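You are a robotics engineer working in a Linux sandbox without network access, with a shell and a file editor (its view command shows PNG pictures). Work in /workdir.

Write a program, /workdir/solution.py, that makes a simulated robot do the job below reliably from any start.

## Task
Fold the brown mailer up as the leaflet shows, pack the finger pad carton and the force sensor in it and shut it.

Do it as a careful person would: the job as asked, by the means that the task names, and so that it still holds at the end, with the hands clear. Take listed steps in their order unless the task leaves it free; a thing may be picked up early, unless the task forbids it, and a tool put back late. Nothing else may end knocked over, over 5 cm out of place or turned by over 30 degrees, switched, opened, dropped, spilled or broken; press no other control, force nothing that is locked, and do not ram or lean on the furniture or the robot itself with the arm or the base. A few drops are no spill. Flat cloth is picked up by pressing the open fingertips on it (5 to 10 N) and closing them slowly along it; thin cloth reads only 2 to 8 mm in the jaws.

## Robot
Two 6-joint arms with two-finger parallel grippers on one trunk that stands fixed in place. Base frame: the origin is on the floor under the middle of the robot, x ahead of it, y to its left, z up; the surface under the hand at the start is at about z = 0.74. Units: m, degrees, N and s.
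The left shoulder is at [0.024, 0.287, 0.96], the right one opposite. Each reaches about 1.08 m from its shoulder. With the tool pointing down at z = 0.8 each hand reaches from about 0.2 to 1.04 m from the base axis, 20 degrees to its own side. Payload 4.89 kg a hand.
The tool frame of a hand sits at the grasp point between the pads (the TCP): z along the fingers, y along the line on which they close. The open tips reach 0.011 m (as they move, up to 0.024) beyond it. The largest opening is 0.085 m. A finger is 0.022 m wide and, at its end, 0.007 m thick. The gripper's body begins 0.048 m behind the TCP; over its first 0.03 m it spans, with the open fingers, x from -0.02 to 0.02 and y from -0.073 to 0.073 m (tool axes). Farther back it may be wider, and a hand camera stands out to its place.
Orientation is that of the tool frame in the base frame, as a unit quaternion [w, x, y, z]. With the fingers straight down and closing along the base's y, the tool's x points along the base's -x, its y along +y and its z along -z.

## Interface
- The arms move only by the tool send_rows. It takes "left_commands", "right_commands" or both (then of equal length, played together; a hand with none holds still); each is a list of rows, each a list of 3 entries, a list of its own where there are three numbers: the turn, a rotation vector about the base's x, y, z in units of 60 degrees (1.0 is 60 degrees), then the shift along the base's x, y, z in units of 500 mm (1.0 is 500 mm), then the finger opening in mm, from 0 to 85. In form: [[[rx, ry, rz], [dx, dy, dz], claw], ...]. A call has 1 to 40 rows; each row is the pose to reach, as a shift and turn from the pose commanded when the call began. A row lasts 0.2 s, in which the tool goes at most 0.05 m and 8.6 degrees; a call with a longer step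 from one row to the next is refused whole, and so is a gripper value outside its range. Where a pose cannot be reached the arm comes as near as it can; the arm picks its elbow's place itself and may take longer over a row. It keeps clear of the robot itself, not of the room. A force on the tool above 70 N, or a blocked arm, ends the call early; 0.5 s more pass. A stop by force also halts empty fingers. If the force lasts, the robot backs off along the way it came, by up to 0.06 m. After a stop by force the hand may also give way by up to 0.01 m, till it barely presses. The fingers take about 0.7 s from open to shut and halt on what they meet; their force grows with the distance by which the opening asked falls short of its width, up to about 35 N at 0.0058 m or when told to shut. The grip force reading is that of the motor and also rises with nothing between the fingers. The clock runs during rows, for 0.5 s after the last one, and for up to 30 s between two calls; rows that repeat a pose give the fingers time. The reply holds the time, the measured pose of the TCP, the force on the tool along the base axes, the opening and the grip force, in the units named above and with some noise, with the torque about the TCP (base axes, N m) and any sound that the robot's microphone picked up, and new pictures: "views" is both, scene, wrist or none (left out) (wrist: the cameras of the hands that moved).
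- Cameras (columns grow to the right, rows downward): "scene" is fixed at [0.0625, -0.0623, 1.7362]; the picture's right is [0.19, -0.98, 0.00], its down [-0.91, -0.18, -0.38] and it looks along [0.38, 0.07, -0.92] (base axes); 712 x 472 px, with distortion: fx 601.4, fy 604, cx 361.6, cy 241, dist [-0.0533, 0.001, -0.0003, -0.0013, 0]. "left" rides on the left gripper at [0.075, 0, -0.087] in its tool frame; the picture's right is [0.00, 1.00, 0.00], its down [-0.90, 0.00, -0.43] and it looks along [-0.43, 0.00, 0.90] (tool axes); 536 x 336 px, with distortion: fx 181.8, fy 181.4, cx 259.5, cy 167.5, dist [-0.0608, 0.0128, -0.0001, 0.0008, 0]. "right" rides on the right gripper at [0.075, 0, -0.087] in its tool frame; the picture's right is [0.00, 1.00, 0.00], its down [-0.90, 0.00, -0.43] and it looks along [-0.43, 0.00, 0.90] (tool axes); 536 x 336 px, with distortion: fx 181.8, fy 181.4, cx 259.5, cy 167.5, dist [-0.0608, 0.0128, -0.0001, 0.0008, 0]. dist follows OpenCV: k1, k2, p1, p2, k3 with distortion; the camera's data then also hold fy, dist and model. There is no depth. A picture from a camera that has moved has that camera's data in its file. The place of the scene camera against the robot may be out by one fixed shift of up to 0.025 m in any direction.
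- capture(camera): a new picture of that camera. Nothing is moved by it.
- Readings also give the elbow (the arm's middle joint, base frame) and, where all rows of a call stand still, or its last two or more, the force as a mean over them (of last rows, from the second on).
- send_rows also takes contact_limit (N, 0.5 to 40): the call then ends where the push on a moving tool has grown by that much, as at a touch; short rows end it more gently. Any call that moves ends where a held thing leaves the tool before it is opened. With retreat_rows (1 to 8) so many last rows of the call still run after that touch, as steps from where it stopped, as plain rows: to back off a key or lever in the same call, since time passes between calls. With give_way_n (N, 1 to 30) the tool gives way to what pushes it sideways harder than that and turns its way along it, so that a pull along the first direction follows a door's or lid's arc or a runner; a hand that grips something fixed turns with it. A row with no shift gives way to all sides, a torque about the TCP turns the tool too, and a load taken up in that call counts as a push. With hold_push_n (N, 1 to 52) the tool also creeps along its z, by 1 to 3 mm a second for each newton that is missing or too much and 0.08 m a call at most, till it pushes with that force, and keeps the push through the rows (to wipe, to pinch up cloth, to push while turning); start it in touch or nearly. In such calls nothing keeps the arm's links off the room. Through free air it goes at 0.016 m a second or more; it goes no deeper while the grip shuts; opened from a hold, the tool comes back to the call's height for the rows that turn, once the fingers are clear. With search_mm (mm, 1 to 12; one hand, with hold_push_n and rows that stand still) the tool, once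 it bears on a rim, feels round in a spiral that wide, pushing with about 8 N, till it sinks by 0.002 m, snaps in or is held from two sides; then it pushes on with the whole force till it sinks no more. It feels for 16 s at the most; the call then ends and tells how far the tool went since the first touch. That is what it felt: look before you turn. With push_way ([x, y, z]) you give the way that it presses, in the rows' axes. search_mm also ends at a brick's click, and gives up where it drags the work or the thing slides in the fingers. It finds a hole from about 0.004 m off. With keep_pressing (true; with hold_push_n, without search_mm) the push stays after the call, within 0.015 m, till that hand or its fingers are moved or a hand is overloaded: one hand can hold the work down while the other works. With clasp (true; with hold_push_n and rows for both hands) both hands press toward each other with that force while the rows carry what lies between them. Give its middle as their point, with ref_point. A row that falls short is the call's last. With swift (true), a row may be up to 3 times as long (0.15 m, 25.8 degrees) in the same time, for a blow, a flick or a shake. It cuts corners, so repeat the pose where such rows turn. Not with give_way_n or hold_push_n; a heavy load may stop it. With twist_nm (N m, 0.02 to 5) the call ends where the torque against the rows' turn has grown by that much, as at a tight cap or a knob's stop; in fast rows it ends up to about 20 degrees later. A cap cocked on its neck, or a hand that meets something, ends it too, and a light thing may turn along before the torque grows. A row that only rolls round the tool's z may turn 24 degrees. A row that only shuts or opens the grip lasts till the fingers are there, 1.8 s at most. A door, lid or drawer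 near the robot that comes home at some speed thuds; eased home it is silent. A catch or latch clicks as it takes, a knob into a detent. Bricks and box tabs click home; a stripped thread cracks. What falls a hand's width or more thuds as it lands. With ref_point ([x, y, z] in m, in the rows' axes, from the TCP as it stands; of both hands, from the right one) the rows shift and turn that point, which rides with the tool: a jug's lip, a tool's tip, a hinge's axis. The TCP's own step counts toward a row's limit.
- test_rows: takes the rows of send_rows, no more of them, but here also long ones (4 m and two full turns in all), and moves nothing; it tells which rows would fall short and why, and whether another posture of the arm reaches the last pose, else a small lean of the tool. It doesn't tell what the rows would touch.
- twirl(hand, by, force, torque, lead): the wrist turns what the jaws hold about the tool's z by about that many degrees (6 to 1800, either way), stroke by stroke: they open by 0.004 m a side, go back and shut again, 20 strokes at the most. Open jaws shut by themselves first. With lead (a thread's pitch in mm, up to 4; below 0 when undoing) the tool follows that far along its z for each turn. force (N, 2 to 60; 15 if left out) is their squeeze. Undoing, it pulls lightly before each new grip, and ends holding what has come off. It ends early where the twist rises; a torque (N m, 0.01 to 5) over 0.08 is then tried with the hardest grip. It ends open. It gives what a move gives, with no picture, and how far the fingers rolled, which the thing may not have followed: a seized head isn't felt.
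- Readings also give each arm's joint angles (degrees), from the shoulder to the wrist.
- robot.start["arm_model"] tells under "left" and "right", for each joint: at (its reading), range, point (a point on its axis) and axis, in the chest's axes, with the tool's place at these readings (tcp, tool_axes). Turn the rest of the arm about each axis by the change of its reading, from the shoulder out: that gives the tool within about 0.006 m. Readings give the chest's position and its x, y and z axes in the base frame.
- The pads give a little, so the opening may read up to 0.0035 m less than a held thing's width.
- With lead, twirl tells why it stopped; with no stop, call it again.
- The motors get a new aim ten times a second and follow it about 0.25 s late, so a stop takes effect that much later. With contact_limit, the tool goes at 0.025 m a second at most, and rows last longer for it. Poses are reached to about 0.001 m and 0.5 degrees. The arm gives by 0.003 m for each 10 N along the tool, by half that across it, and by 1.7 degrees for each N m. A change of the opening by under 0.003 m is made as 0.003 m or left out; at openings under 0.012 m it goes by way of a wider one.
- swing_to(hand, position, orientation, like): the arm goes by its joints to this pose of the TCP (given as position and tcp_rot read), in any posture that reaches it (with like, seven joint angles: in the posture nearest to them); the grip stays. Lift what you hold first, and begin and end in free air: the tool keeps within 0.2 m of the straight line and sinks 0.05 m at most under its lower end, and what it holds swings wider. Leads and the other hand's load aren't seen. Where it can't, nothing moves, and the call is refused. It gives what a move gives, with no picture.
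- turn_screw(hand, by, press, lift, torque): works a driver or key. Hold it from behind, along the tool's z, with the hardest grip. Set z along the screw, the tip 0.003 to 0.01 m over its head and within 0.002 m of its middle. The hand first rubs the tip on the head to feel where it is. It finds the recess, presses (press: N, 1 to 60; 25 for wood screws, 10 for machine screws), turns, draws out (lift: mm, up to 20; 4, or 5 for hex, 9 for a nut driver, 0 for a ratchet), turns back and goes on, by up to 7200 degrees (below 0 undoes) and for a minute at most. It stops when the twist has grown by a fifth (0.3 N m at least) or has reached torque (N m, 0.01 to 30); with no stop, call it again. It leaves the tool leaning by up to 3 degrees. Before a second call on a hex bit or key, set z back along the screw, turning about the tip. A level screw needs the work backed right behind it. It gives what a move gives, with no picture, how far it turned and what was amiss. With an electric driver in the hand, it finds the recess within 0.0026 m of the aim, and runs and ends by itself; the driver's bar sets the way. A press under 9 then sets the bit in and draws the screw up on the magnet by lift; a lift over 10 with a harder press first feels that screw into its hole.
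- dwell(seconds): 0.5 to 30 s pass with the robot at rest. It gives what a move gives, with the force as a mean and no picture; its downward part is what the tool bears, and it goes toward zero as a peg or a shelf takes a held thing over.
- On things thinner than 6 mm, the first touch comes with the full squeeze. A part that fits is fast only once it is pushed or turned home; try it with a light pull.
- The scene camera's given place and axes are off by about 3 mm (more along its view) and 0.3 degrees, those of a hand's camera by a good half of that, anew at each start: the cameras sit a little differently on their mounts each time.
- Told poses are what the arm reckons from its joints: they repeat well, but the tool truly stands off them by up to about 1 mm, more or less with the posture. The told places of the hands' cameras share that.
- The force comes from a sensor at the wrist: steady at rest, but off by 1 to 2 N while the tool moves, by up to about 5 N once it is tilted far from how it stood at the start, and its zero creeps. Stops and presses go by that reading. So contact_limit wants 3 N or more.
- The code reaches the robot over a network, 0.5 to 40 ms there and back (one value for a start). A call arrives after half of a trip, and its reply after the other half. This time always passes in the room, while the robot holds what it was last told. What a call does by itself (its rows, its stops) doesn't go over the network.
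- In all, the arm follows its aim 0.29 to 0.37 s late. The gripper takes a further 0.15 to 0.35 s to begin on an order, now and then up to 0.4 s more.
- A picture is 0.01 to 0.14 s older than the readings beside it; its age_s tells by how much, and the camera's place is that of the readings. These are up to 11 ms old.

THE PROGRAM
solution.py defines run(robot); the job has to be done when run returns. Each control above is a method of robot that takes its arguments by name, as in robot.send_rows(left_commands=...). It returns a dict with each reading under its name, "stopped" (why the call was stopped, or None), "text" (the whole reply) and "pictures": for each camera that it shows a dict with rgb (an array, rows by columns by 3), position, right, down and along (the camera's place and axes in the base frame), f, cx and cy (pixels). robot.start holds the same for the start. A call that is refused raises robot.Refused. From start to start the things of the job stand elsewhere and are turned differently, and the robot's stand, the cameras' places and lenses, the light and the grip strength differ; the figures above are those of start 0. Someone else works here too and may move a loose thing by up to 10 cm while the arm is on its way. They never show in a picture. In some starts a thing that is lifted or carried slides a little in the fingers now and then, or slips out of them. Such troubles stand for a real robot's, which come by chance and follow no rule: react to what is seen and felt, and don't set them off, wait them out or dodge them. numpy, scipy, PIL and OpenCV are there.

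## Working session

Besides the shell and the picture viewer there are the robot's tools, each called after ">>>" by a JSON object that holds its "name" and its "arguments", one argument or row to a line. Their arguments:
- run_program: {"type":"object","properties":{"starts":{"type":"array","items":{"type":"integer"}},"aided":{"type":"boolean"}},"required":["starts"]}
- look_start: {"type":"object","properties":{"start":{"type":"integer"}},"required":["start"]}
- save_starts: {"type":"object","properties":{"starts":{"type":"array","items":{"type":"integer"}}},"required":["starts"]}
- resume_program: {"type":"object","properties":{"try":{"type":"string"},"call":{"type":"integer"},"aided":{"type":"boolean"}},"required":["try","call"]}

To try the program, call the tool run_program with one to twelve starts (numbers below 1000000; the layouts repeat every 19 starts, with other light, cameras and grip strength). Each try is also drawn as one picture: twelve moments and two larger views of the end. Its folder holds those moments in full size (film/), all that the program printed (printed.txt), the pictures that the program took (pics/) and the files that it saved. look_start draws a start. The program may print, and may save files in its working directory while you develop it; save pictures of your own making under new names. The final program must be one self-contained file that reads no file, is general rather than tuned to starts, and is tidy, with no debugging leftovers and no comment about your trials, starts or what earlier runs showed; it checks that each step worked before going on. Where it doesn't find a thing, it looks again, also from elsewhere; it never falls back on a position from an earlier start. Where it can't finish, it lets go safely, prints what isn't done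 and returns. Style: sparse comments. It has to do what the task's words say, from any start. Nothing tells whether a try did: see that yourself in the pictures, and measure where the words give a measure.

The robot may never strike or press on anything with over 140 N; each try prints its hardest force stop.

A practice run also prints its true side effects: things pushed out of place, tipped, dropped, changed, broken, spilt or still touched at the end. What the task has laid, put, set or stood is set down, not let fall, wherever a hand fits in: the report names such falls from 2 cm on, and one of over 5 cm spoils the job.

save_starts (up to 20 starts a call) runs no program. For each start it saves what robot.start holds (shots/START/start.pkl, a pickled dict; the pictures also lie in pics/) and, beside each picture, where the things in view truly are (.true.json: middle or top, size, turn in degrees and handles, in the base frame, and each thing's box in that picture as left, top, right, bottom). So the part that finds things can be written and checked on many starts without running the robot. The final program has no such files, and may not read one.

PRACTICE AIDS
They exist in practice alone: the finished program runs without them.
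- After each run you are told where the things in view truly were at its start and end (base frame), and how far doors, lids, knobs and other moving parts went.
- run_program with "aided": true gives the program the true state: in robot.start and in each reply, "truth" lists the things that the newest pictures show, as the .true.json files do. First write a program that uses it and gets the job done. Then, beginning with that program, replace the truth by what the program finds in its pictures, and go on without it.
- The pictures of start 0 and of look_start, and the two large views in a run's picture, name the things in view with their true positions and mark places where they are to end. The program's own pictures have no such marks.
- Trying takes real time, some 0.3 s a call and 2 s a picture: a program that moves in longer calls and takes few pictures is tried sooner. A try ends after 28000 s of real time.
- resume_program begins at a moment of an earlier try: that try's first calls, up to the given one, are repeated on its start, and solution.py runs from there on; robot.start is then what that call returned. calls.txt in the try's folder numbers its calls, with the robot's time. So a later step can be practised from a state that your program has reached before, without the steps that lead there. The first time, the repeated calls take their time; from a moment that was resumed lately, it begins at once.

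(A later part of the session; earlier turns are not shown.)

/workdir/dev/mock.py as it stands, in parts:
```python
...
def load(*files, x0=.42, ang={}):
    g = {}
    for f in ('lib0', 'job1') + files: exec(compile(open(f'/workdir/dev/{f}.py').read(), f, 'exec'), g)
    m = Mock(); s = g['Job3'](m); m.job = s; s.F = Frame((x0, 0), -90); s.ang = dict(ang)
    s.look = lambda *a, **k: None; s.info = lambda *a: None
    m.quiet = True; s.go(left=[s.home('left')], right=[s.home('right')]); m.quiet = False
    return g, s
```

>>> {"name": "resume_program", "arguments": {
  "try": "021_start7",
  "call": 88,
  "aided": true
}}

```text
start 7: the program ran to its end; ended at 227 s after 26 calls; force stops 0; side effects: spares mailer front is still touched; picture: runs/023_start7/film.png
truly, at the start (base frame, m): brown mailer middle [0.472, 0.091, 0.741], turned -96.0 degrees; finger pad carton middle [0.645, -0.217, 0.749], turned 154.0 degrees; brown mailer inside top [0.476, 0.091, 0.743], turned -96.0 degrees; force sensor middle [0.596, 0.273, 0.749], turned 17.0 degrees; brown mailer right inner wall middle [0.451, -0.102, 0.741], turned to -0.0 degrees (shut 90.0, open 0.0); brown mailer right wall top middle [0.454, -0.068, 0.741], turned to -0.0 degrees (shut 90.0, open 0.0); brown mailer right back ear middle [0.536, -0.027, 0.741], turned to 0.0 degrees (shut 90.0, open 0.0); brown mailer right outer wall middle [0.458, -0.033, 0.741], turned to -0.0 degrees (shut 90.0, open 0.0); brown mailer right lid wing middle [0.613, -0.03, 0.741], turned to 0.0 degrees (shut 90.0, open 0.0); brown mailer left inner wall middle [0.493, 0.284, 0.741], turned to -0.0 degrees (shut 90.0, open 0.0); brown mailer left wall top middle [0.489, 0.25, 0.741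], turned to -0.0 degrees (shut 90.0, open 0.0); brown mailer right front ear middle [0.384, -0.01, 0.741], turned to -0.0 degrees (shut 90.0, open 0.0); brown mailer left back ear middle [0.56, 0.192, 0.741], turned to 0.0 degrees (shut 90.0, open 0.0); brown mailer left outer wall middle [0.485, 0.215, 0.741], turned to -0.0 degrees (shut 90.0, open 0.0); brown mailer left lid wing middle [0.636, 0.178, 0.741], turned to 0.0 degrees (shut 90.0, open 0.0); pen pot middle [0.848, 0.63, 0.789], turned -90.0 degrees
truly, at the end (base frame, m): brown mailer middle [0.415, -0.001, 0.742], turned -90.0 degrees; finger pad carton middle [0.645, -0.217, 0.749], turned 154.0 degrees; brown mailer inside top [0.419, -0.001, 0.744], turned -90.0 degrees; force sensor middle [0.596, 0.273, 0.749], turned 17.0 degrees; brown mailer front wall middle [0.368, -0.001, 0.774], turned to 87.2 degrees (shut 90.0, open 0.0); brown mailer left front ear middle [0.388, 0.09, 0.774], turned to 86.2 degrees (shut 90.0, open 0.0); brown mailer left back ear middle [0.453, 0.092, 0.777], turned to 81.2 degrees (shut 90.0, open 0.0); brown mailer back wall middle [0.472, -0.001, 0.772], turned to 71.7 degrees (shut 90.0, open 0.0); brown mailer left outer wall middle [0.415, 0.124, 0.743], turned to 0.3 degrees (shut 90.0, open 0.0); brown mailer right front ear middle [0.388, -0.091, 0.773], turned to 89.4 degrees (shut 90.0, open 0.0); brown mailer right inner wall middle [0.416, -0.087, 0.776], turned to 103.6 degrees (shut 90.0, open 0.0); brown mailer right wall top middle [0.416, -0.091, 0.806], turned to 75.6 degrees (shut 90.0, open 0.0); brown mailer right outer wall middle [0.416, -0.094, 0.774], turned to 89.7 degrees (shut 90.0, open 0.0); brown mailer lid middle [0.497, -0.001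, 0.844], turned to 0.6 degrees (shut 90.0, open 0.0); brown mailer left wall top middle [0.415, 0.159, 0.743], turned to 0.1 degrees (shut 90.0, open 0.0); brown mailer left lid wing middle [0.496, 0.104, 0.844], turned to 0.6 degrees (shut 90.0, open 0.0)
truly, parts that move: brown mailer right inner wall turns from 90 (shut) to 0 (open) degrees: -0 at the start, -0 to 111.1 on the way, 103.6 at the end; brown mailer right wall top turns from 90 (shut) to 0 (open) degrees: -0 at the start, -0.6 to 95.3 on the way, 75.6 at the end; brown mailer right back ear turns from 90 (shut) to 0 (open) degrees: 0 at the start, -1.2 to 140.9 on the way, 89.3 at the end; brown mailer right outer wall turns from 90 (shut) to 0 (open) degrees: -0 at the start, -0 to 90.4 on the way, 89.7 at the end; brown mailer right lid wing turns from 90 (shut) to 0 (open) degrees: 0 at the start, -3.6 to 0 on the way, -3.6 at the end; brown mailer left inner wall turns from 90 (shut) to 0 (open) degrees: -0 at the start, -0 to 0.4 on the way, 0.4 at the end; brown mailer left wall top turns from 90 (shut) to 0 (open) degrees: -0 at the start, -0 to 0.1 on the way, 0.1 at the end; brown mailer right front ear turns from 90 (shut) to 0 (open) degrees: -0 at the start, -1.1 to 147.5 on the way, 89.4 at the end
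lifted T ([0.414, 0.0, 0.785], -90.0, 12) {'fw': 60.0, 'lfe': 86.2, 'riw': 0.7, 'rwt': -0.6, 'lbe': 81.2, 'rfe': 86.0, 'bw': 73.1, 'l': 0.7, 'rbe': 82.0}
up ('r', [107.7, 1.1, 105.5], [3.6, 2.0, 0.7], 0.0)
up T ([0.415, 0.0, 0.743], -90.0, 1) {'riw': 5.5, 'fw': 86.9, 'rwt': 6.2, 'lfe': 86.2, 'rlw': -3.6, 'row': 80.9, 'rfe': 88.1, 'rbe': 85.8, 'lbe': 81.2, 'bw': 71.9, 'l': 0.6}
over ('r', [49.0, 0.6, 67.8], [0.1, 0.6, 1.8], 0.0)
over T ([0.415, 0.0, 0.743], -90.0, 1) {'riw': 12.0, 'fw': 87.2, 'rwt': 77.4, 'lfe': 86.2, 'row': 90.4, 'rfe': 90.0, 'rbe': 90.0, 'l': 0.6, 'bw': 71.9, 'rlw': -3.6, 'lbe': 81.2}
open ('r', [78.4, 0.8, 68.9], [-0.8, 0.0, 0.9], 60.4)
open T ([0.415, 0.0, 0.743], -90.0, 1) {'riw': 9.3, 'rwt': 83.8, 'fw': 87.0, 'row': 84.8, 'rfe': 88.7, 'lfe': 86.2, 'rbe': 87.3, 'rlw': -3.6, 'lbe': 81.2, 'bw': 71.9, 'l': 0.6}
down ('r', [81.9, 1.0, 26.3], [-1.3, -0.1, 1.7], 36.7)
down T ([0.415, -0.001, 0.742], -90.0, 1) {'riw': 53.7, 'rwt': 94.9, 'row': 88.7, 'rfe': 89.2, 'rbe': 88.9, 'fw': 87.2, 'lfe': 86.2, 'rlw': -3.6, 'bw': 71.8, 'lbe': 81.2, 'l': 0.6}
shut ('r', [83.9, 1.0, 23.7], [-2.4, 0.3, 0.3], 24.8)
 T ([0.415, -0.001, 0.742], -90.0, 1) {'riw': 64.1, 'row': 89.0, 'rwt': 95.3, 'rfe': 89.2, 'rbe': 89.3, 'fw': 87.2, 'lfe': 86.2, 'rlw': -3.6, 'bw': 71.8, 'lbe': 81.2, 'l': 0.6}
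shut ('r', [86.3, 1.2, 23.9], [-3.8, 0.0, -0.0], 20.8)
 T ([0.415, -0.002, 0.743], -90.0, 1) {'riw': 74.7, 'row': 89.0, 'rwt': 89.8, 'rfe': 89.3, 'rbe': 89.0, 'fw': 87.0, 'lfe': 86.2, 'rlw': -3.6, 'bw': 71.7, 'lbe': 81.2, 'l': 0.6}
shut ('r', [88.4, 1.5, 24.7], [-2.5, 0.3, 1.8], 14.4)
 T ([0.415, -0.001, 0.742], -90.0, 1) {'riw': 99.0, 'row': 89.3, 'rwt': 73.8, 'rfe': 89.3, 'rbe': 89.1, 'fw': 87.1, 'lfe': 86.2, 'rlw': -3.6, 'lbe': 81.2, 'bw': 71.7, 'l': 0.6}
shut ('r', [90.1, 1.4, 24.4], [-0.5, 1.0, 2.4], 9.2)
[]
 T ([0.415, 0.0, 0.742], -90.0, 1) {'riw': 111.1, 'row': 90.0, 'rwt': 69.0, 'rfe': 89.5, 'rbe': 89.5, 'fw': 87.4, 'lfe': 86.2, 'rlw': -3.6, 'lbe': 81.2, 'bw': 71.7, 'l': 0.6}
loose T ([0.415, -0.001, 0.742], -90.0, 1) {'riw': 104.4, 'row': 89.7, 'rwt': 74.7, 'rfe': 89.4, 'rbe': 89.3, 'fw': 87.3, 'lfe': 86.2, 'rlw': -3.6, 'lbe': 81.2, 'bw': 71.7, 'l': 0.6}
done T ([0.415, -0.001, 0.742], -90.0, 1) {'fw': 87.2, 'lfe': 86.2, 'lbe': 81.2, 'bw': 71.7, 'rfe': 89.4, 'riw': 103.6, 'rwt': 75.6, 'row': 89.7, 'l': 0.6, 'llw': 0.6}
```

View /workdir/runs/023_start7/film.png

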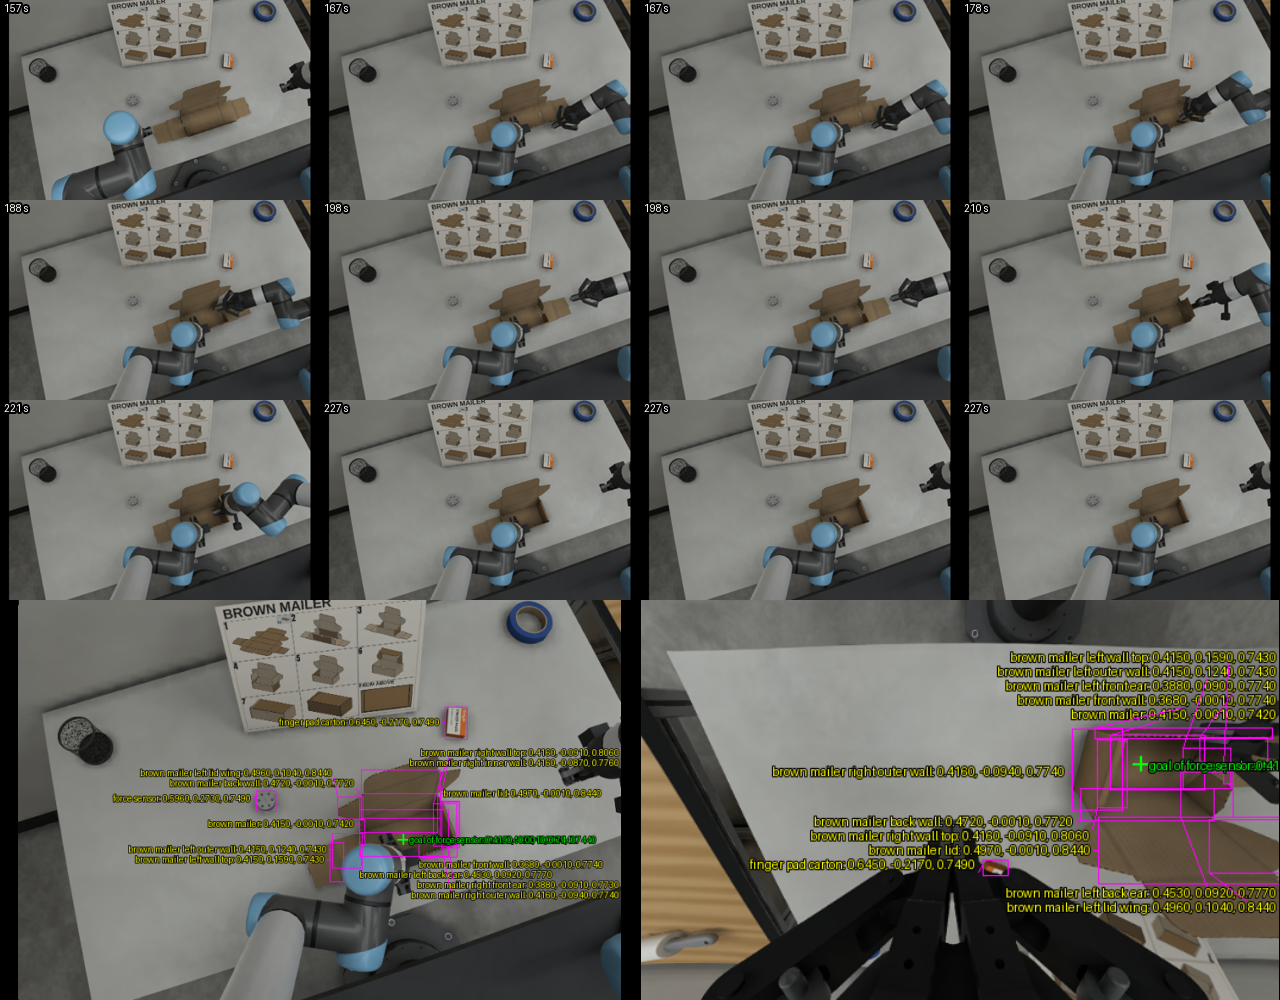

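```bash
cd /workdir && tail -2 runs/023_start7/calls.txt
```

```text
113 227.1 s capture
114 227.1 s capture
```

```bash
cd /workdir; cat dev/lib0.py; cat dev/job1.py
```

```text
import numpy as np, cv2, pickle, json, time
from scipy.spatial.transform import Rotation as Rot, Slerp
np.set_printoptions(precision=4, suppress=True, linewidth=160)
A = np.array
def quat2R(q): return Rot.from_quat([q[1], q[2], q[3], q[0]]).as_matrix()
def R2quat(R):
    q = Rot.from_matrix(R).as_quat(); return [float(q[3]), float(q[0]), float(q[1]), float(q[2])]
def rot(axis, deg):
    a = A(axis, float); return Rot.from_rotvec(a / np.linalg.norm(a) * np.radians(deg)).as_matrix()
def rz(d): return rot([0,0,1], d)
def rx(d): return rot([1,0,0], d)
def ry(d): return rot([0,1,0], d)
DOWN = np.diag([-1., 1., -1.])
class Bot:
    def __init__(s, robot):
        s.r = robot; s.last = robot.start; s.cmd = {}; s.claw = {}
        for h in ('left', 'right'):
            s.sync(h); s.claw[h] = min(85., s.last[h + '_opening'] * 1000)
    def pose(s, h): return A(s.last[h + '_position']), quat2R(s.last[h + '_tcp_rot'])
    def sync(s, h): s.cmd[h] = s.pose(h)
    def force(s, h): return A(s.last[h + '_contact_force'])
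    def rows(s, h, way, step, turn):
        p, R = s.cmd[h]; c = s.claw[h]; out = []
        for w in way:
            p1 = p if w[0] is None else A(w[0], float); R1 = R if w[1] is None else w[1]
            c1 = w[2] if len(w) > 2 and w[2] is not None else c
            rv = Rot.from_matrix(R1 @ R.T).as_rotvec()
            n = max(1, int(np.ceil(np.linalg.norm(p1 - p) / step - 1e-6)), int(np.ceil(np.degrees(np.linalg.norm(rv)) / turn - 1e-6)))
            for k in range(1, n + 1):
                out.append((p + (p1 - p) * k / n, Rot.from_rotvec(rv * k / n).as_matrix() @ R, c + (c1 - c) * k / n))
            p, R, c = p1, R1, c1
        return out
    def go(s, left=None, right=None, step=0.04, turn=8., views='none', **kw):
        plan = {h: s.rows(h, w, step, turn) for h, w in (('left', left), ('right', right)) if w}
        n = max(len(v) for v in plan.values())
        for v in plan.values(): v += [v[-1]] * (n - len(v))
        i = 0
        while i < n:
            j = min(n, i + 40)
            for v in plan.values(): pass
            for h, v in plan.items():
                for k in range(i, j):
                    if np.linalg.norm(Rot.from_matrix(v[k][1] @ s.cmd[h][1].T).as_rotvec()) > 2.9: j = k; break
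            args = {}
            for h, v in plan.items():
                p0, R0 = s.cmd[h]
                args[h + '_commands'] = [[(np.degrees(Rot.from_matrix(R @ R0.T).as_rotvec()) / 60).tolist(), ((p - p0) / .5).tolist(), float(np.clip(c, 0, 85))] for p, R, c in v[i:j]]
            s.last = s.r.send_rows(views=views if j == n else 'none', **args, **kw)
            for h, v in plan.items():
                s.cmd[h] = v[j - 1][:2]; s.claw[h] = v[j - 1][2]
            if 'out of reach' in s.last['text']:
                print('REACH', [l for l in s.last['text'].split('\n') if 'out of reach' in l])
                for h in plan: s.sync(h)
            if s.last['stopped'] or 'hold_push_n' in kw or 'give_way_n' in kw:
                for h in plan: s.sync(h)
            if s.last['stopped']:
                print('STOP', s.last['stopped'][:70]); break
            i = j
        for h in plan:
            e = np.linalg.norm(s.pose(h)[0] - s.cmd[h][0])
            if e > 0.004: print('SHORT', h, round(e, 4))
        return s.last
    def one(s, h, way, **kw): return s.go(**{h: way}, **kw)
    def snap(s, cam):
        r = s.r.capture(camera=cam); s.lastpic = r
        return r['pictures'][cam]
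def truth(b, cams=('scene',), show=True, tag=''):
    th = {}
    for c in cams:
        b.snap(c)
        for t in b.lastpic.get('truth', []): th[t['name'].replace('brown mailer ', '')] = t
    if show:
        m = th.get('brown mailer')
        print(tag, 'T', m and (m['centre'], m['yaw'], m['tilt']), {''.join(w[0] for w in k.split()): t['now'] for k, t in th.items() if 'now' in t and abs(t['now']) > .5})
    return th
class Frame:
    def __init__(s, c, yaw, z=0.74): s.c = A([c[0], c[1], z]); s.R = rz(yaw); s.yaw = yaw
    def p(s, x, y, z): return s.c + s.R @ A([x, y, z]) / 1000
    def inv(s, p): return s.R.T @ (A(p) - s.c) * 1000
def ori(z, x):
    z = A(z, float); z /= np.linalg.norm(z); x = A(x, float); x -= z * (x @ z); x /= np.linalg.norm(x)
    return np.stack([x, np.cross(z, x), z], 1)
def tiplen(c): return float(np.interp(c, [0, 20, 40, 60, 73, 85], [24, 24.1, 22.4, 18.8, 15.2, 10.8]))
def TP(F, R, pt, c=0, off=(0, 0, 0)):
    "pose with the tip-plane point off (tool axes, mm) at pt"
    return (F.p(*pt) - F.R @ R @ (A(off, float) + [0, 0, tiplen(c)]) / 1000, F.R @ R, c)
X_, Y_, Z_ = np.eye(3)
def sind(a): return np.sin(np.radians(a))
def cosd(a): return np.cos(np.radians(a))
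def tool(lean=0, toward=(0, 0), cam=(0, -1)):
    "tool axes; the wrist leans by lean degrees toward a level direction, camera on side cam"
    t = A([*toward, 0.]); t = t / (np.linalg.norm(t) or 1)
    R = ori([0, 0, -1], [*cam, 0])
    return rot(np.cross(Z_, t), lean) @ R if lean else R
def reach(R, n, c=0):
    "how far the fingertips' outline stands out from their middle along n"
    return 11 * abs(R[:, 0] @ n) + (c / 2 + 7) * abs(R[:, 1] @ n)
class Job(Bot):
    def at(s, R, pt, c=0): return TP(s.F, R, pt, c)
    def tip(s, h, c=None):
        p, R = s.pose(h); return s.F.inv(p + R[:, 2] * tiplen(s.claw[h] if c is None else c) / 1000)
    def fm(s, h): return s.F.R.T @ A(s.last.get(h + '_mean force', s.last[h + '_contact_force']))
    def look(s, cams=('scene',), tag='', frame=True):
        th = truth(s, cams, True, tag); s.th = th
        if frame and 'brown mailer' in th:
            m = th['brown mailer']; pv = dict(fw=(0, -46.4), bw=(0, 46.4), low=(-93.3, 0), row=(93.3, 0), l=(0, 109.3), tf=(0, 199.1), lwt=(-156.3, 0), rwt=(156.3, 0), liw=(-163.1, 0), riw=(163.1, 0))
            P, Q = [(0, 0)], [m['centre'][:2]]
            for k, t in th.items():
                n = ''.join(w[0] for w in k.split())
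                if n in pv and 'pivot' in t and t['pivot'][2] < .7425: P.append(pv[n]); Q.append(t['pivot'][:2])
            P = A(P) / 1000; Q = A(Q); a, b = P - P.mean(0), Q - Q.mean(0)
            yaw = np.degrees(np.arctan2((a[:, 0] * b[:, 1] - a[:, 1] * b[:, 0]).sum(), (a * b).sum())) if len(P) > 1 else m['yaw']
            yaw = np.clip(yaw, m['yaw'] - .5, m['yaw'] + .5)
            s.F = Frame(Q.mean(0) - rz(yaw)[:2, :2] @ P.mean(0), yaw)
        return th
    def home(s, h, c=0):
        sg = -1 if h == 'left' else 1
        return s.at(tool(), (sg * 290, -10, 200), c)
    def up(s, h, z):
        p = s.cmd[h][0].copy(); p[2] = max(p[2], .74 + z / 1000); return (p, None)
    def press(s, h, R, x, y, c, n=25, over=60):
        s.one(h, [s.at(R, (x, y, over), c), s.at(R, (x, y, 8 + reach(R, Z_, c)), c)])
        s.one(h, [(None, None)] * 6, hold_push_n=n, push_way=[0, 0, -1], keep_pressing=True)
        print('press', s.tip(h).round(1), s.fm(h).round(1))
    def slide(s, h, to, yaw):
        F0 = s.F; F1 = Frame(to, yaw); R = tool()
        s.one(h, [s.at(R, (0, 20, 100), 70), s.at(R, (0, 20, 8), 70)])
        s.one(h, [(None, None)] * 4, hold_push_n=12)
        z = s.tip(h)[2]; s.F = F1
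        s.one(h, [s.at(R, (0, 20, z), 70)], step=.01, turn=3, hold_push_n=12)
        print('slid', s.tip(h).round(1), s.fm(h).round(1))
        s.one(h, [s.up(h, 100)])
    def pry(s, h, edge, way, length, cam, top=45, c=60):
        "lift a flat flap by its edge"
        way = A([*way, 0.]); edge = A([*edge, 0.])
        R = tool(5, -way[:2], cam); across = rot(np.cross(Z_, -way), 5) @ way
        def pad(d, z): return s.at(R, edge + way * d + Z_ * z + across * c / 2, c)
        def cur(): p = s.tip(h) - across * c / 2 - edge; return p @ way, p[2]
        s.one(h, [pad(-7, 60), pad(-7, 6)])
        s.one(h, [pad(-7, -3)], step=.002, contact_limit=3)
        z0 = cur()[1] - .1
        s.one(h, [pad(-3, z0)] * 3); f0 = s.fm(h); d = -2
        while d < 8:
            s.one(h, [pad(d, z0)] * 4); f = s.fm(h) - f0
            print('  pry', d, np.round(cur(), 1), f.round(1))
            if -f @ way > 4: break
            d += 1 if -f @ way > 1 else 1.5
        r = length - d
        s.one(h, [pad(length - r * cosd(a), z0 + r * sind(a)) for a in np.arange(2, top + 1, 2)] + [(None, None)] * 3)
        print('  top', np.round(cur(), 1), (s.fm(h) - f0).round(1))
        s.look((h,), 'held', False)
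        dd, z = length - r * cosd(top), r * sind(top)
        s.one(h, [pad(dd - 12, z + 6), pad(-12, z + 15), pad(-12, 70)], step=.01)
        s.look((h,), 'pried', False)
    def arc(s, R, pivot, out, nrm, r, a, c=0):
        "fingertips on the outside of a flap folded by a; out: along the flat flap, nrm: its inside"
        u = A(out) * cosd(a) + A(nrm) * sind(a); n = A(nrm) * cosd(a) - A(out) * sind(a)
        return s.at(R, A(pivot) + u * r - n * (1.5 + reach(R, n, c)), c)
```

```bash
cd /workdir; cat dev/job3.py; cat dev/m.py; cat dev/mock.py
```

```text
SIDE = dict(left=-1, right=1); OTHER = dict(left='right', right='left')
def wall_tool(h, a, swing=0):
    "tool gripping the front wall folded by a, the wrist swung to the hand's own side"
    return rx(90 - a) @ ry(SIDE[h] * swing) @ tool(cam=(SIDE[h], 0))
def wall_point(a, r, x): return A([x, -46.4 - r * cosd(a), 1.5 + r * sind(a)])
class Job3(Job):
    ang = {}; moving = ''
    def wall(s, h, a, x, r, c, swing=0, shift=(0, 0, 0)):
        return s.at(wall_tool(h, a, swing), wall_point(a, r, x) + shift, c)
    def info(s, tag, *hs):
        print(tag, *[(h[0], s.tip(h).round(1).tolist(), s.fm(h).round(1).tolist(), round(s.last[h + '_opening'] * 1000, 1)) for h in hs])
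    def pinch(s, h):
        g = SIDE[h]; R = tool(cam=(-g, 0))
        s.one(h, [s.at(R, (g * 245, 0, 60), 85), s.at(R, (g * 245, 0, 6), 85)])
        s.one(h, [s.at(R, (g * 245, 0, -3), 85)], step=.002, contact_limit=3)
        z = s.tip(h)[2] + 1.2
        s.one(h, [s.at(R, (g * 245, 0, z), 85), s.at(R, (g * 219, 0, z), 85), (None, None), (None, None, 78)], step=.006)
        s.info('pinch', h)
        return s.F.inv(s.cmd[h][0]), s.F.R @ s.F.R.T @ R

def s_front(s, x0):
    s.look()
    s.go(left=[s.home('left', 85)], right=[s.home('right')])
    p0, R = s.pinch('left')
    s.F = Frame((x0, 0), -90)
    hold = lambda dz, c=None: (s.F.p(*(p0 + [0, 0, dz])), s.F.R @ R, c)
    s.one('left', [hold(2), hold(80)], step=.015, turn=3)
    W = lambda a, c, shift=(0, 0, 0), r=36: s.wall('right', a, 25, r, c, 0, shift)
    s.one('right', [W(45, 60, (60, -50, 110), 43), W(45, 60, (0, -50, 5), 43)])
    s.one('right', [W(45, 60, r=43)], step=.015)
    s.one('left', [hold(15)], step=.015)
    s.one('right', [W(45, c, r=43) for c in (50, 40, 30, 20, 10, 0)] + [(None, None)] * 2); s.info('forked', 'left', 'right')
    s.one('left', [hold(1), hold(1, 85)], step=.015); s.one('left', [s.up('left', 80), s.home('left')])
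    s.one('right', [W(a, 0, r=43) for a in range(50, 116, 5)] + [W(a, 0, r=43) for a in range(110, 59, -10)] + [W(60, 30, r=43)] * 3)
    s.look(('scene', 'right'), 'rest')
    s.one('right', [W(55, 30), W(55, 30), W(55, 0)] + [W(a, 0) for a in range(60, 142, 5)])
    s.r.dwell(seconds=6)
    s.one('right', [W(a, 0) for a in np.linspace(135, 82, 8)] + [W(82, 30)] * 3)
    s.look(('scene', 'right'), 'rest')
def back_point(a, r, x, gap=0): return A([x, 46.4 + r * cosd(a) + gap * sind(a), 1.5 + r * sind(a) - gap * cosd(a)])
def s_back(s):
    s.look(('scene', 'right'))
    W = lambda a, c, shift=(0, 0, 0), r=36: s.wall('right', a, 25, r, c, 0, shift)
    s.moving = 'fw tf'
    s.one('right', [W(82, 30), W(82, 0)] + [W(a, 0, (0, 0, (82 - a) * .7)) for a in range(77, 46, -5)])
    B = tool(62, (-1, 0), (1, 0))
    s.one('left', [s.at(B, (-200, 200, 120)), s.at(B, (-110, 226, 30)), s.at(B, (-90, 226, 15)), s.at(B, (-55, 226, 15))])
    s.one('right', [W(a, 0, (0, 0, (77 - a) * .7 + 1)) for a in range(52, 78, 5)] + [W(77, 30)] * 2 + [W(77, 30, r=90)])
    s.moving = 'tf l bw lbe rbe llw rlw'
    H = tool(12, (.5, -1), (0, -1))
    s.one('right', [s.at(H, (35, 0, 110), 0)])
    s.press('right', H, 35, 0, 0, n=20, over=100)
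    def bar(a):
        R = tool(np.interp(a, [85, 130], [62, 30]), (-1, 0), (1, 0)); n = A([0, -sind(a), cosd(a)])
        return s.at(R, back_point(a, 180, -55, 1.5 + reach(R, n) + 30 * max(-R[:, 2] @ n, 0)))
    s.one('left', [bar(a) for a in np.linspace(14, 94, 21)])
    s.r.dwell(seconds=4)
    s.one('left', [bar(a) for a in np.linspace(88, 45, 8)])
    s.ang['bw'] = 52; s.moving = ''
    s.one('right', [s.up('right', 130), s.at(tool(cam=(1, 0)), (190, 0, 130), 70)])
    s.press('right', tool(cam=(1, 0)), 190, 0, 70)
    s.moving = 'tf l bw lbe rbe llw rlw'
    s.one('left', [bar(a) for a in np.linspace(50, 145, 24)])
    s.r.dwell(seconds=6)
    s.look(('scene', 'left', 'right'), 'peak', False)
    s.one('left', [bar(a) for a in np.linspace(138, 72, 10)])
    s.ang['bw'] = 82; s.moving = ''
    s.one('left', [s.at(B, back_point(72, 180, -170, 16)), s.at(tool(45, (-1, 0), (1, 0)), (-220, 40, 200))])
    s.one('right', [s.up('right', 130), s.home('right')])
    s.look(('scene', 'left', 'right'), 'rest')
def s_hold(s, h, a=88):
    g = SIDE[h]; s.moving = ''
    W = lambda a, c, r=36: s.wall(h, a, g * 28, r, c, 22, (0, 0, 0))
    s.one(h, [W(82, 35, 120), W(82, 35)])
    s.moving = 'fw'
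    s.one(h, [W(82, 0), W(a, 0)]); s.info('hold', h)
    s.ang['fw'] = a
def s_letgo(s, h):
    g = SIDE[h]; s.moving = 'fw'
    W = lambda a, c, r=36: s.wall(h, a, g * 28, r, c, 22, (0, 0, 0))
    s.one(h, [W(s.ang['fw'], 35), W(s.ang['fw'], 35, 120)]); s.moving = ''
    s.one(h, [s.home(h)])
def s_ears(s, h):
    g = SIDE[h]
    for e, n, tilt in ((-1, 'fe', 48), (1, 'be', 58)):
        k = .22 if e < 0 else -.1; B = tool(tilt, (g, k), (-g, -k))
        name = h[0] + n; lean = 90 - s.ang['fw' if e < 0 else 'bw']
        def tip(a, z=22): return s.arc(B, (g * 89.7, e * (46.4 + 20 * sind(lean)), z), (g, 0, 0), (0, -e, 0), 30, a)
        s.moving = ''
        s.one(h, [s.at(B, (g * 170, 0, 100)), s.at(B, (g * 156, e * 40, 30)), s.at(B, (g * 150, e * 72, 26)), tip(-30)])
        s.moving = name
        s.one(h, [tip(a) for a in range(-15, 161, 8)])
        s.r.dwell(seconds=5)
        s.look((h,), 'peak', False)
        s.one(h, [tip(a) for a in range(150, 69, -16)])
        s.ang[name] = 94; s.moving = ''
        s.one(h, [s.at(B, (g * 150, e * 15, 35))])
        s.look((h,), 'rest', False)
    s.one(h, [s.at(B, (g * 200, 10, 100))])
def s_side(s, h):
    g = SIDE[h]; H = OTHER[h]; k = h[0]
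    W = lambda a, dz: s.wall(H, a, -g * 28, 36, 0, 22, (0, 0, dz))
    T = lambda lean: tool(lean, (g, 0))
    s.moving = 'fw'
    s.one(h, [s.at(T(48), (g * 260, 0, 70)), s.at(T(48), (g * 250, 0, 9))])
    s.one(H, [W(74, 20), W(72, 52)], step=.015)
    s.look((H,), 'lifted', False)
    s.moving = f'fw {k}ow {k}wt {k}iw'
    s.one(h, [s.at(T(48), (g * 207, 0, 9))], step=.015)
    s.one(H, [W(76, 12), W(88, 0)], step=.015)
    way = []
    for a in range(14, 91, 6):
        R = T(np.interp(a, [50, 90], [48, 35])); r = np.interp(a, [14, 60], [115, 105])
        way.append(s.arc(R, (g * 93.3, 0, 1.5), (g, 0, 0), Z_, r - 0, a))
    way[0:4] = [s.at(T(48), (g * x, 0, z)) for x, z in ((205, 20), (200, 32), (194, 44), (186, 57))]
    s.one(h, way); s.info('up', h); s.look((H,), 'up', False)
    way = []
    for a in range(0, 89, 8):
        R = T(np.interp(a, [0, 80], [35, 0]))
        way.append(s.arc(R, (g * np.interp(a, [0, 90], [93, 91]), 0, 64.5), Z_, (-g, 0, 0), 42, a))
    s.one(h, way); s.info('over', h); s.look((H,), 'over', False)
    x, z = 91 - 42, 69
    S = lambda inner, outer, z: s.at(T(0), (g * (inner + outer) / 2, 0, z), outer - inner)
    s.one(h, [S(x, x + c, z) for c in (15, 30, 45, 60)]); s.info('open', h); s.look((H,), 'open', False)
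    s.one(h, [S(49, 109, 60), S(50, 108, 50), S(53, 106, 40), S(58, 103, 32), S(64, 100, 26)], step=.005); s.info('down', h); s.look((H,), 'down', False)
    for i, o in ((72, 97), (78, 96), (83, 95)):
        s.one(h, [S(i, o, 24)] * 3); s.info('shut', h); s.look((H,), '', False)
    s.one(h, [s.at(T(0), (g * 90, 0, 24), 0)] * 3); s.info('shut', h); print([l for l in s.last['text'].split('\n') if 'sound' in l or 'click' in l]); s.look((H,), '', False)
    s.one(h, [s.at(T(0), (g * 90, 0, 24), 30)] * 2)
    s.ang.update({k + 'ow': 90, k + 'wt': 90, k + 'iw': 90}); s.moving = 'fw'
    s.look((H,), 'loose', False)
    s.one(h, [s.at(T(0), (g * 90, 0, 100), 30), s.home(h)])
    s.look((H, 'scene'), 'done', False)
def run(robot):
    s = Job3(robot); s.ang = dict(fw=88); s.F = Frame((.415, -.001), -90); s.claw['left'] = 0
    s_side(s, 'right')
"offline dry run: checks every row for clearance against the expected panel angles (s.ang)"
import sys; sys.path.insert(0, '/workdir/dev')
import model as M, inspect
from model import *
class Mock:
    class Refused(Exception): pass
    def __init__(m, lim=6):
        m.lim = lim; m.q = {h: q0(h) for h in ('left', 'right')}; m.P = {}; m.quiet = False
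        for h in m.q:
            p, R, _, _ = fk(h, m.q[h]); m.P[h] = (p, R, 85.)
        m.start = m.reply()
    def reply(m, stopped=None):
        r = dict(stopped=stopped, text='', pictures={}, t=0)
        for h, (p, R, c) in m.P.items():
            r.update({h + '_position': p, h + '_tcp_rot': R2quat(R), h + '_opening': c / 1000, h + '_contact_force': [0, 0, 0], h + '_wrist_torque': [0, 0, 0], h + '_gripper_force': 0})
        return r
    def dwell(m, seconds): return m.reply()
    def send_rows(m, left_commands=None, right_commands=None, views=None, **kw):
        rows = {h: v for h, v in (('left', left_commands), ('right', right_commands)) if v}
        P0 = dict(m.P); worst = {}; stop = None; F = m.job.F; S = solids(F, m.job.ang)
        for k in getattr(m.job, 'moving', '').split(): S.pop(k, None)
        def note(k, v, lim, w=''):
            if v < lim and (k not in worst or v < worst[k][0]): worst[k] = (round(v), w)
        n = len(next(iter(rows.values())))
        for i in range(n):
            for h, v in rows.items():
                t, d, c = v[i]; pose = (P0[h][0] + A(d) * .5, Rot.from_rotvec(np.radians(A(t) * 60)).as_matrix() @ P0[h][1], c)
                if 'hold_push_n' in kw or 'contact_limit' in kw:
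                    low = min(x[:, 2].min() for x in gworld(F, pose).values())
                    if 'hold_push_n' in kw and low < 12: pose = (pose[0] - [0, 0, (low - 3) / 1000], *pose[1:])
                    elif low < 0: pose = (pose[0] - [0, 0, low / 1000], *pose[1:]); stop = 'the force on the tool changed'
                m.P[h] = pose
            if m.quiet or (i % 2 and i < n - 1):
                for h in rows: m.q[h], e = ik(h, *m.P[h][:2], m.q[h])
                continue
            G = {h: gworld(F, m.P[h]) for h in m.P}
            for h in rows:
                m.q[h], e = ik(h, *m.P[h][:2], m.q[h]); q = m.q[h]; L = qlim(h); C = caps(h, q); a = h[0].upper() + ' '
                note(a + 'IK', -e * 1000, -1); mg = np.minimum(q - L[:, 0], L[:, 1] - q); note(a + 'limit', mg.min(), 10, 'j%d' % (mg.argmin() + 1))
                note(a + 'sing', abs(np.sin(np.radians(q[4]))) * 57, 15)
                note(a + 'low', (min(min(x[2], y[2]) - r for x, y, r in C[4:]) - .74) * 1000, 30)
                note(a + 'leaf', min(min((F.inv(x) - [0, 270, 0]) @ A([0, -.81, .59]) for x in (u, w)) - r * 1000 for u, w, r in C[3:]), 25)
                note(a + 'body', min(min(np.hypot(max(x[0] - .14, 0), max(x[2] - .80, 0)) for x in (u, w)) - r for u, w, r in C[4:]) * 1000, 60)
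                note(a + 'own', min(segd(u, w, c, d) - r - s for u, w, r in C[5:] for c, d, s in C[:3]) * 1000, 30)
                for k, (part, d) in near(G[h], S, m.lim).items(): note(a + k, d, m.lim, f'{part}@{i}')
            C = {h: caps(h, m.q[h]) for h in m.P}
            note('arms', min(segd(a, b, c, d) - r - s for a, b, r in C['left'] for c, d, s in C['right']) * 1000, 35, f'@{i}')
            for k, (part, d) in near(G['left'], G['right'], 25).items(): note('hands', d, 25, f'{part}/{k}@{i}')
            if stop: break
        if worst:
            fr = [f for f in inspect.stack() if f.function.startswith('s_')]
            print(f'{fr[0].function}:{fr[0].lineno - fr[0].frame.f_code.co_firstlineno}' if fr else '', f'n={n}', '; '.join(f'{k} {v}{" " + w if w else ""}' for k, (v, w) in worst.items()))
        return m.reply(stop)
def load(*files, x0=.42, ang={}):
    g = {}
    for f in ('lib0', 'job1') + files: exec(compile(open(f'/workdir/dev/{f}.py').read(), f, 'exec'), g)
    m = Mock(); s = g['Job3'](m); m.job = s; s.F = Frame((x0, 0), -90); s.ang = dict(ang)
    s.look = lambda *a, **k: None; s.info = lambda *a: None
    m.quiet = True; s.go(left=[s.home('left')], right=[s.home('right')]); m.quiet = False
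    return g, s
```

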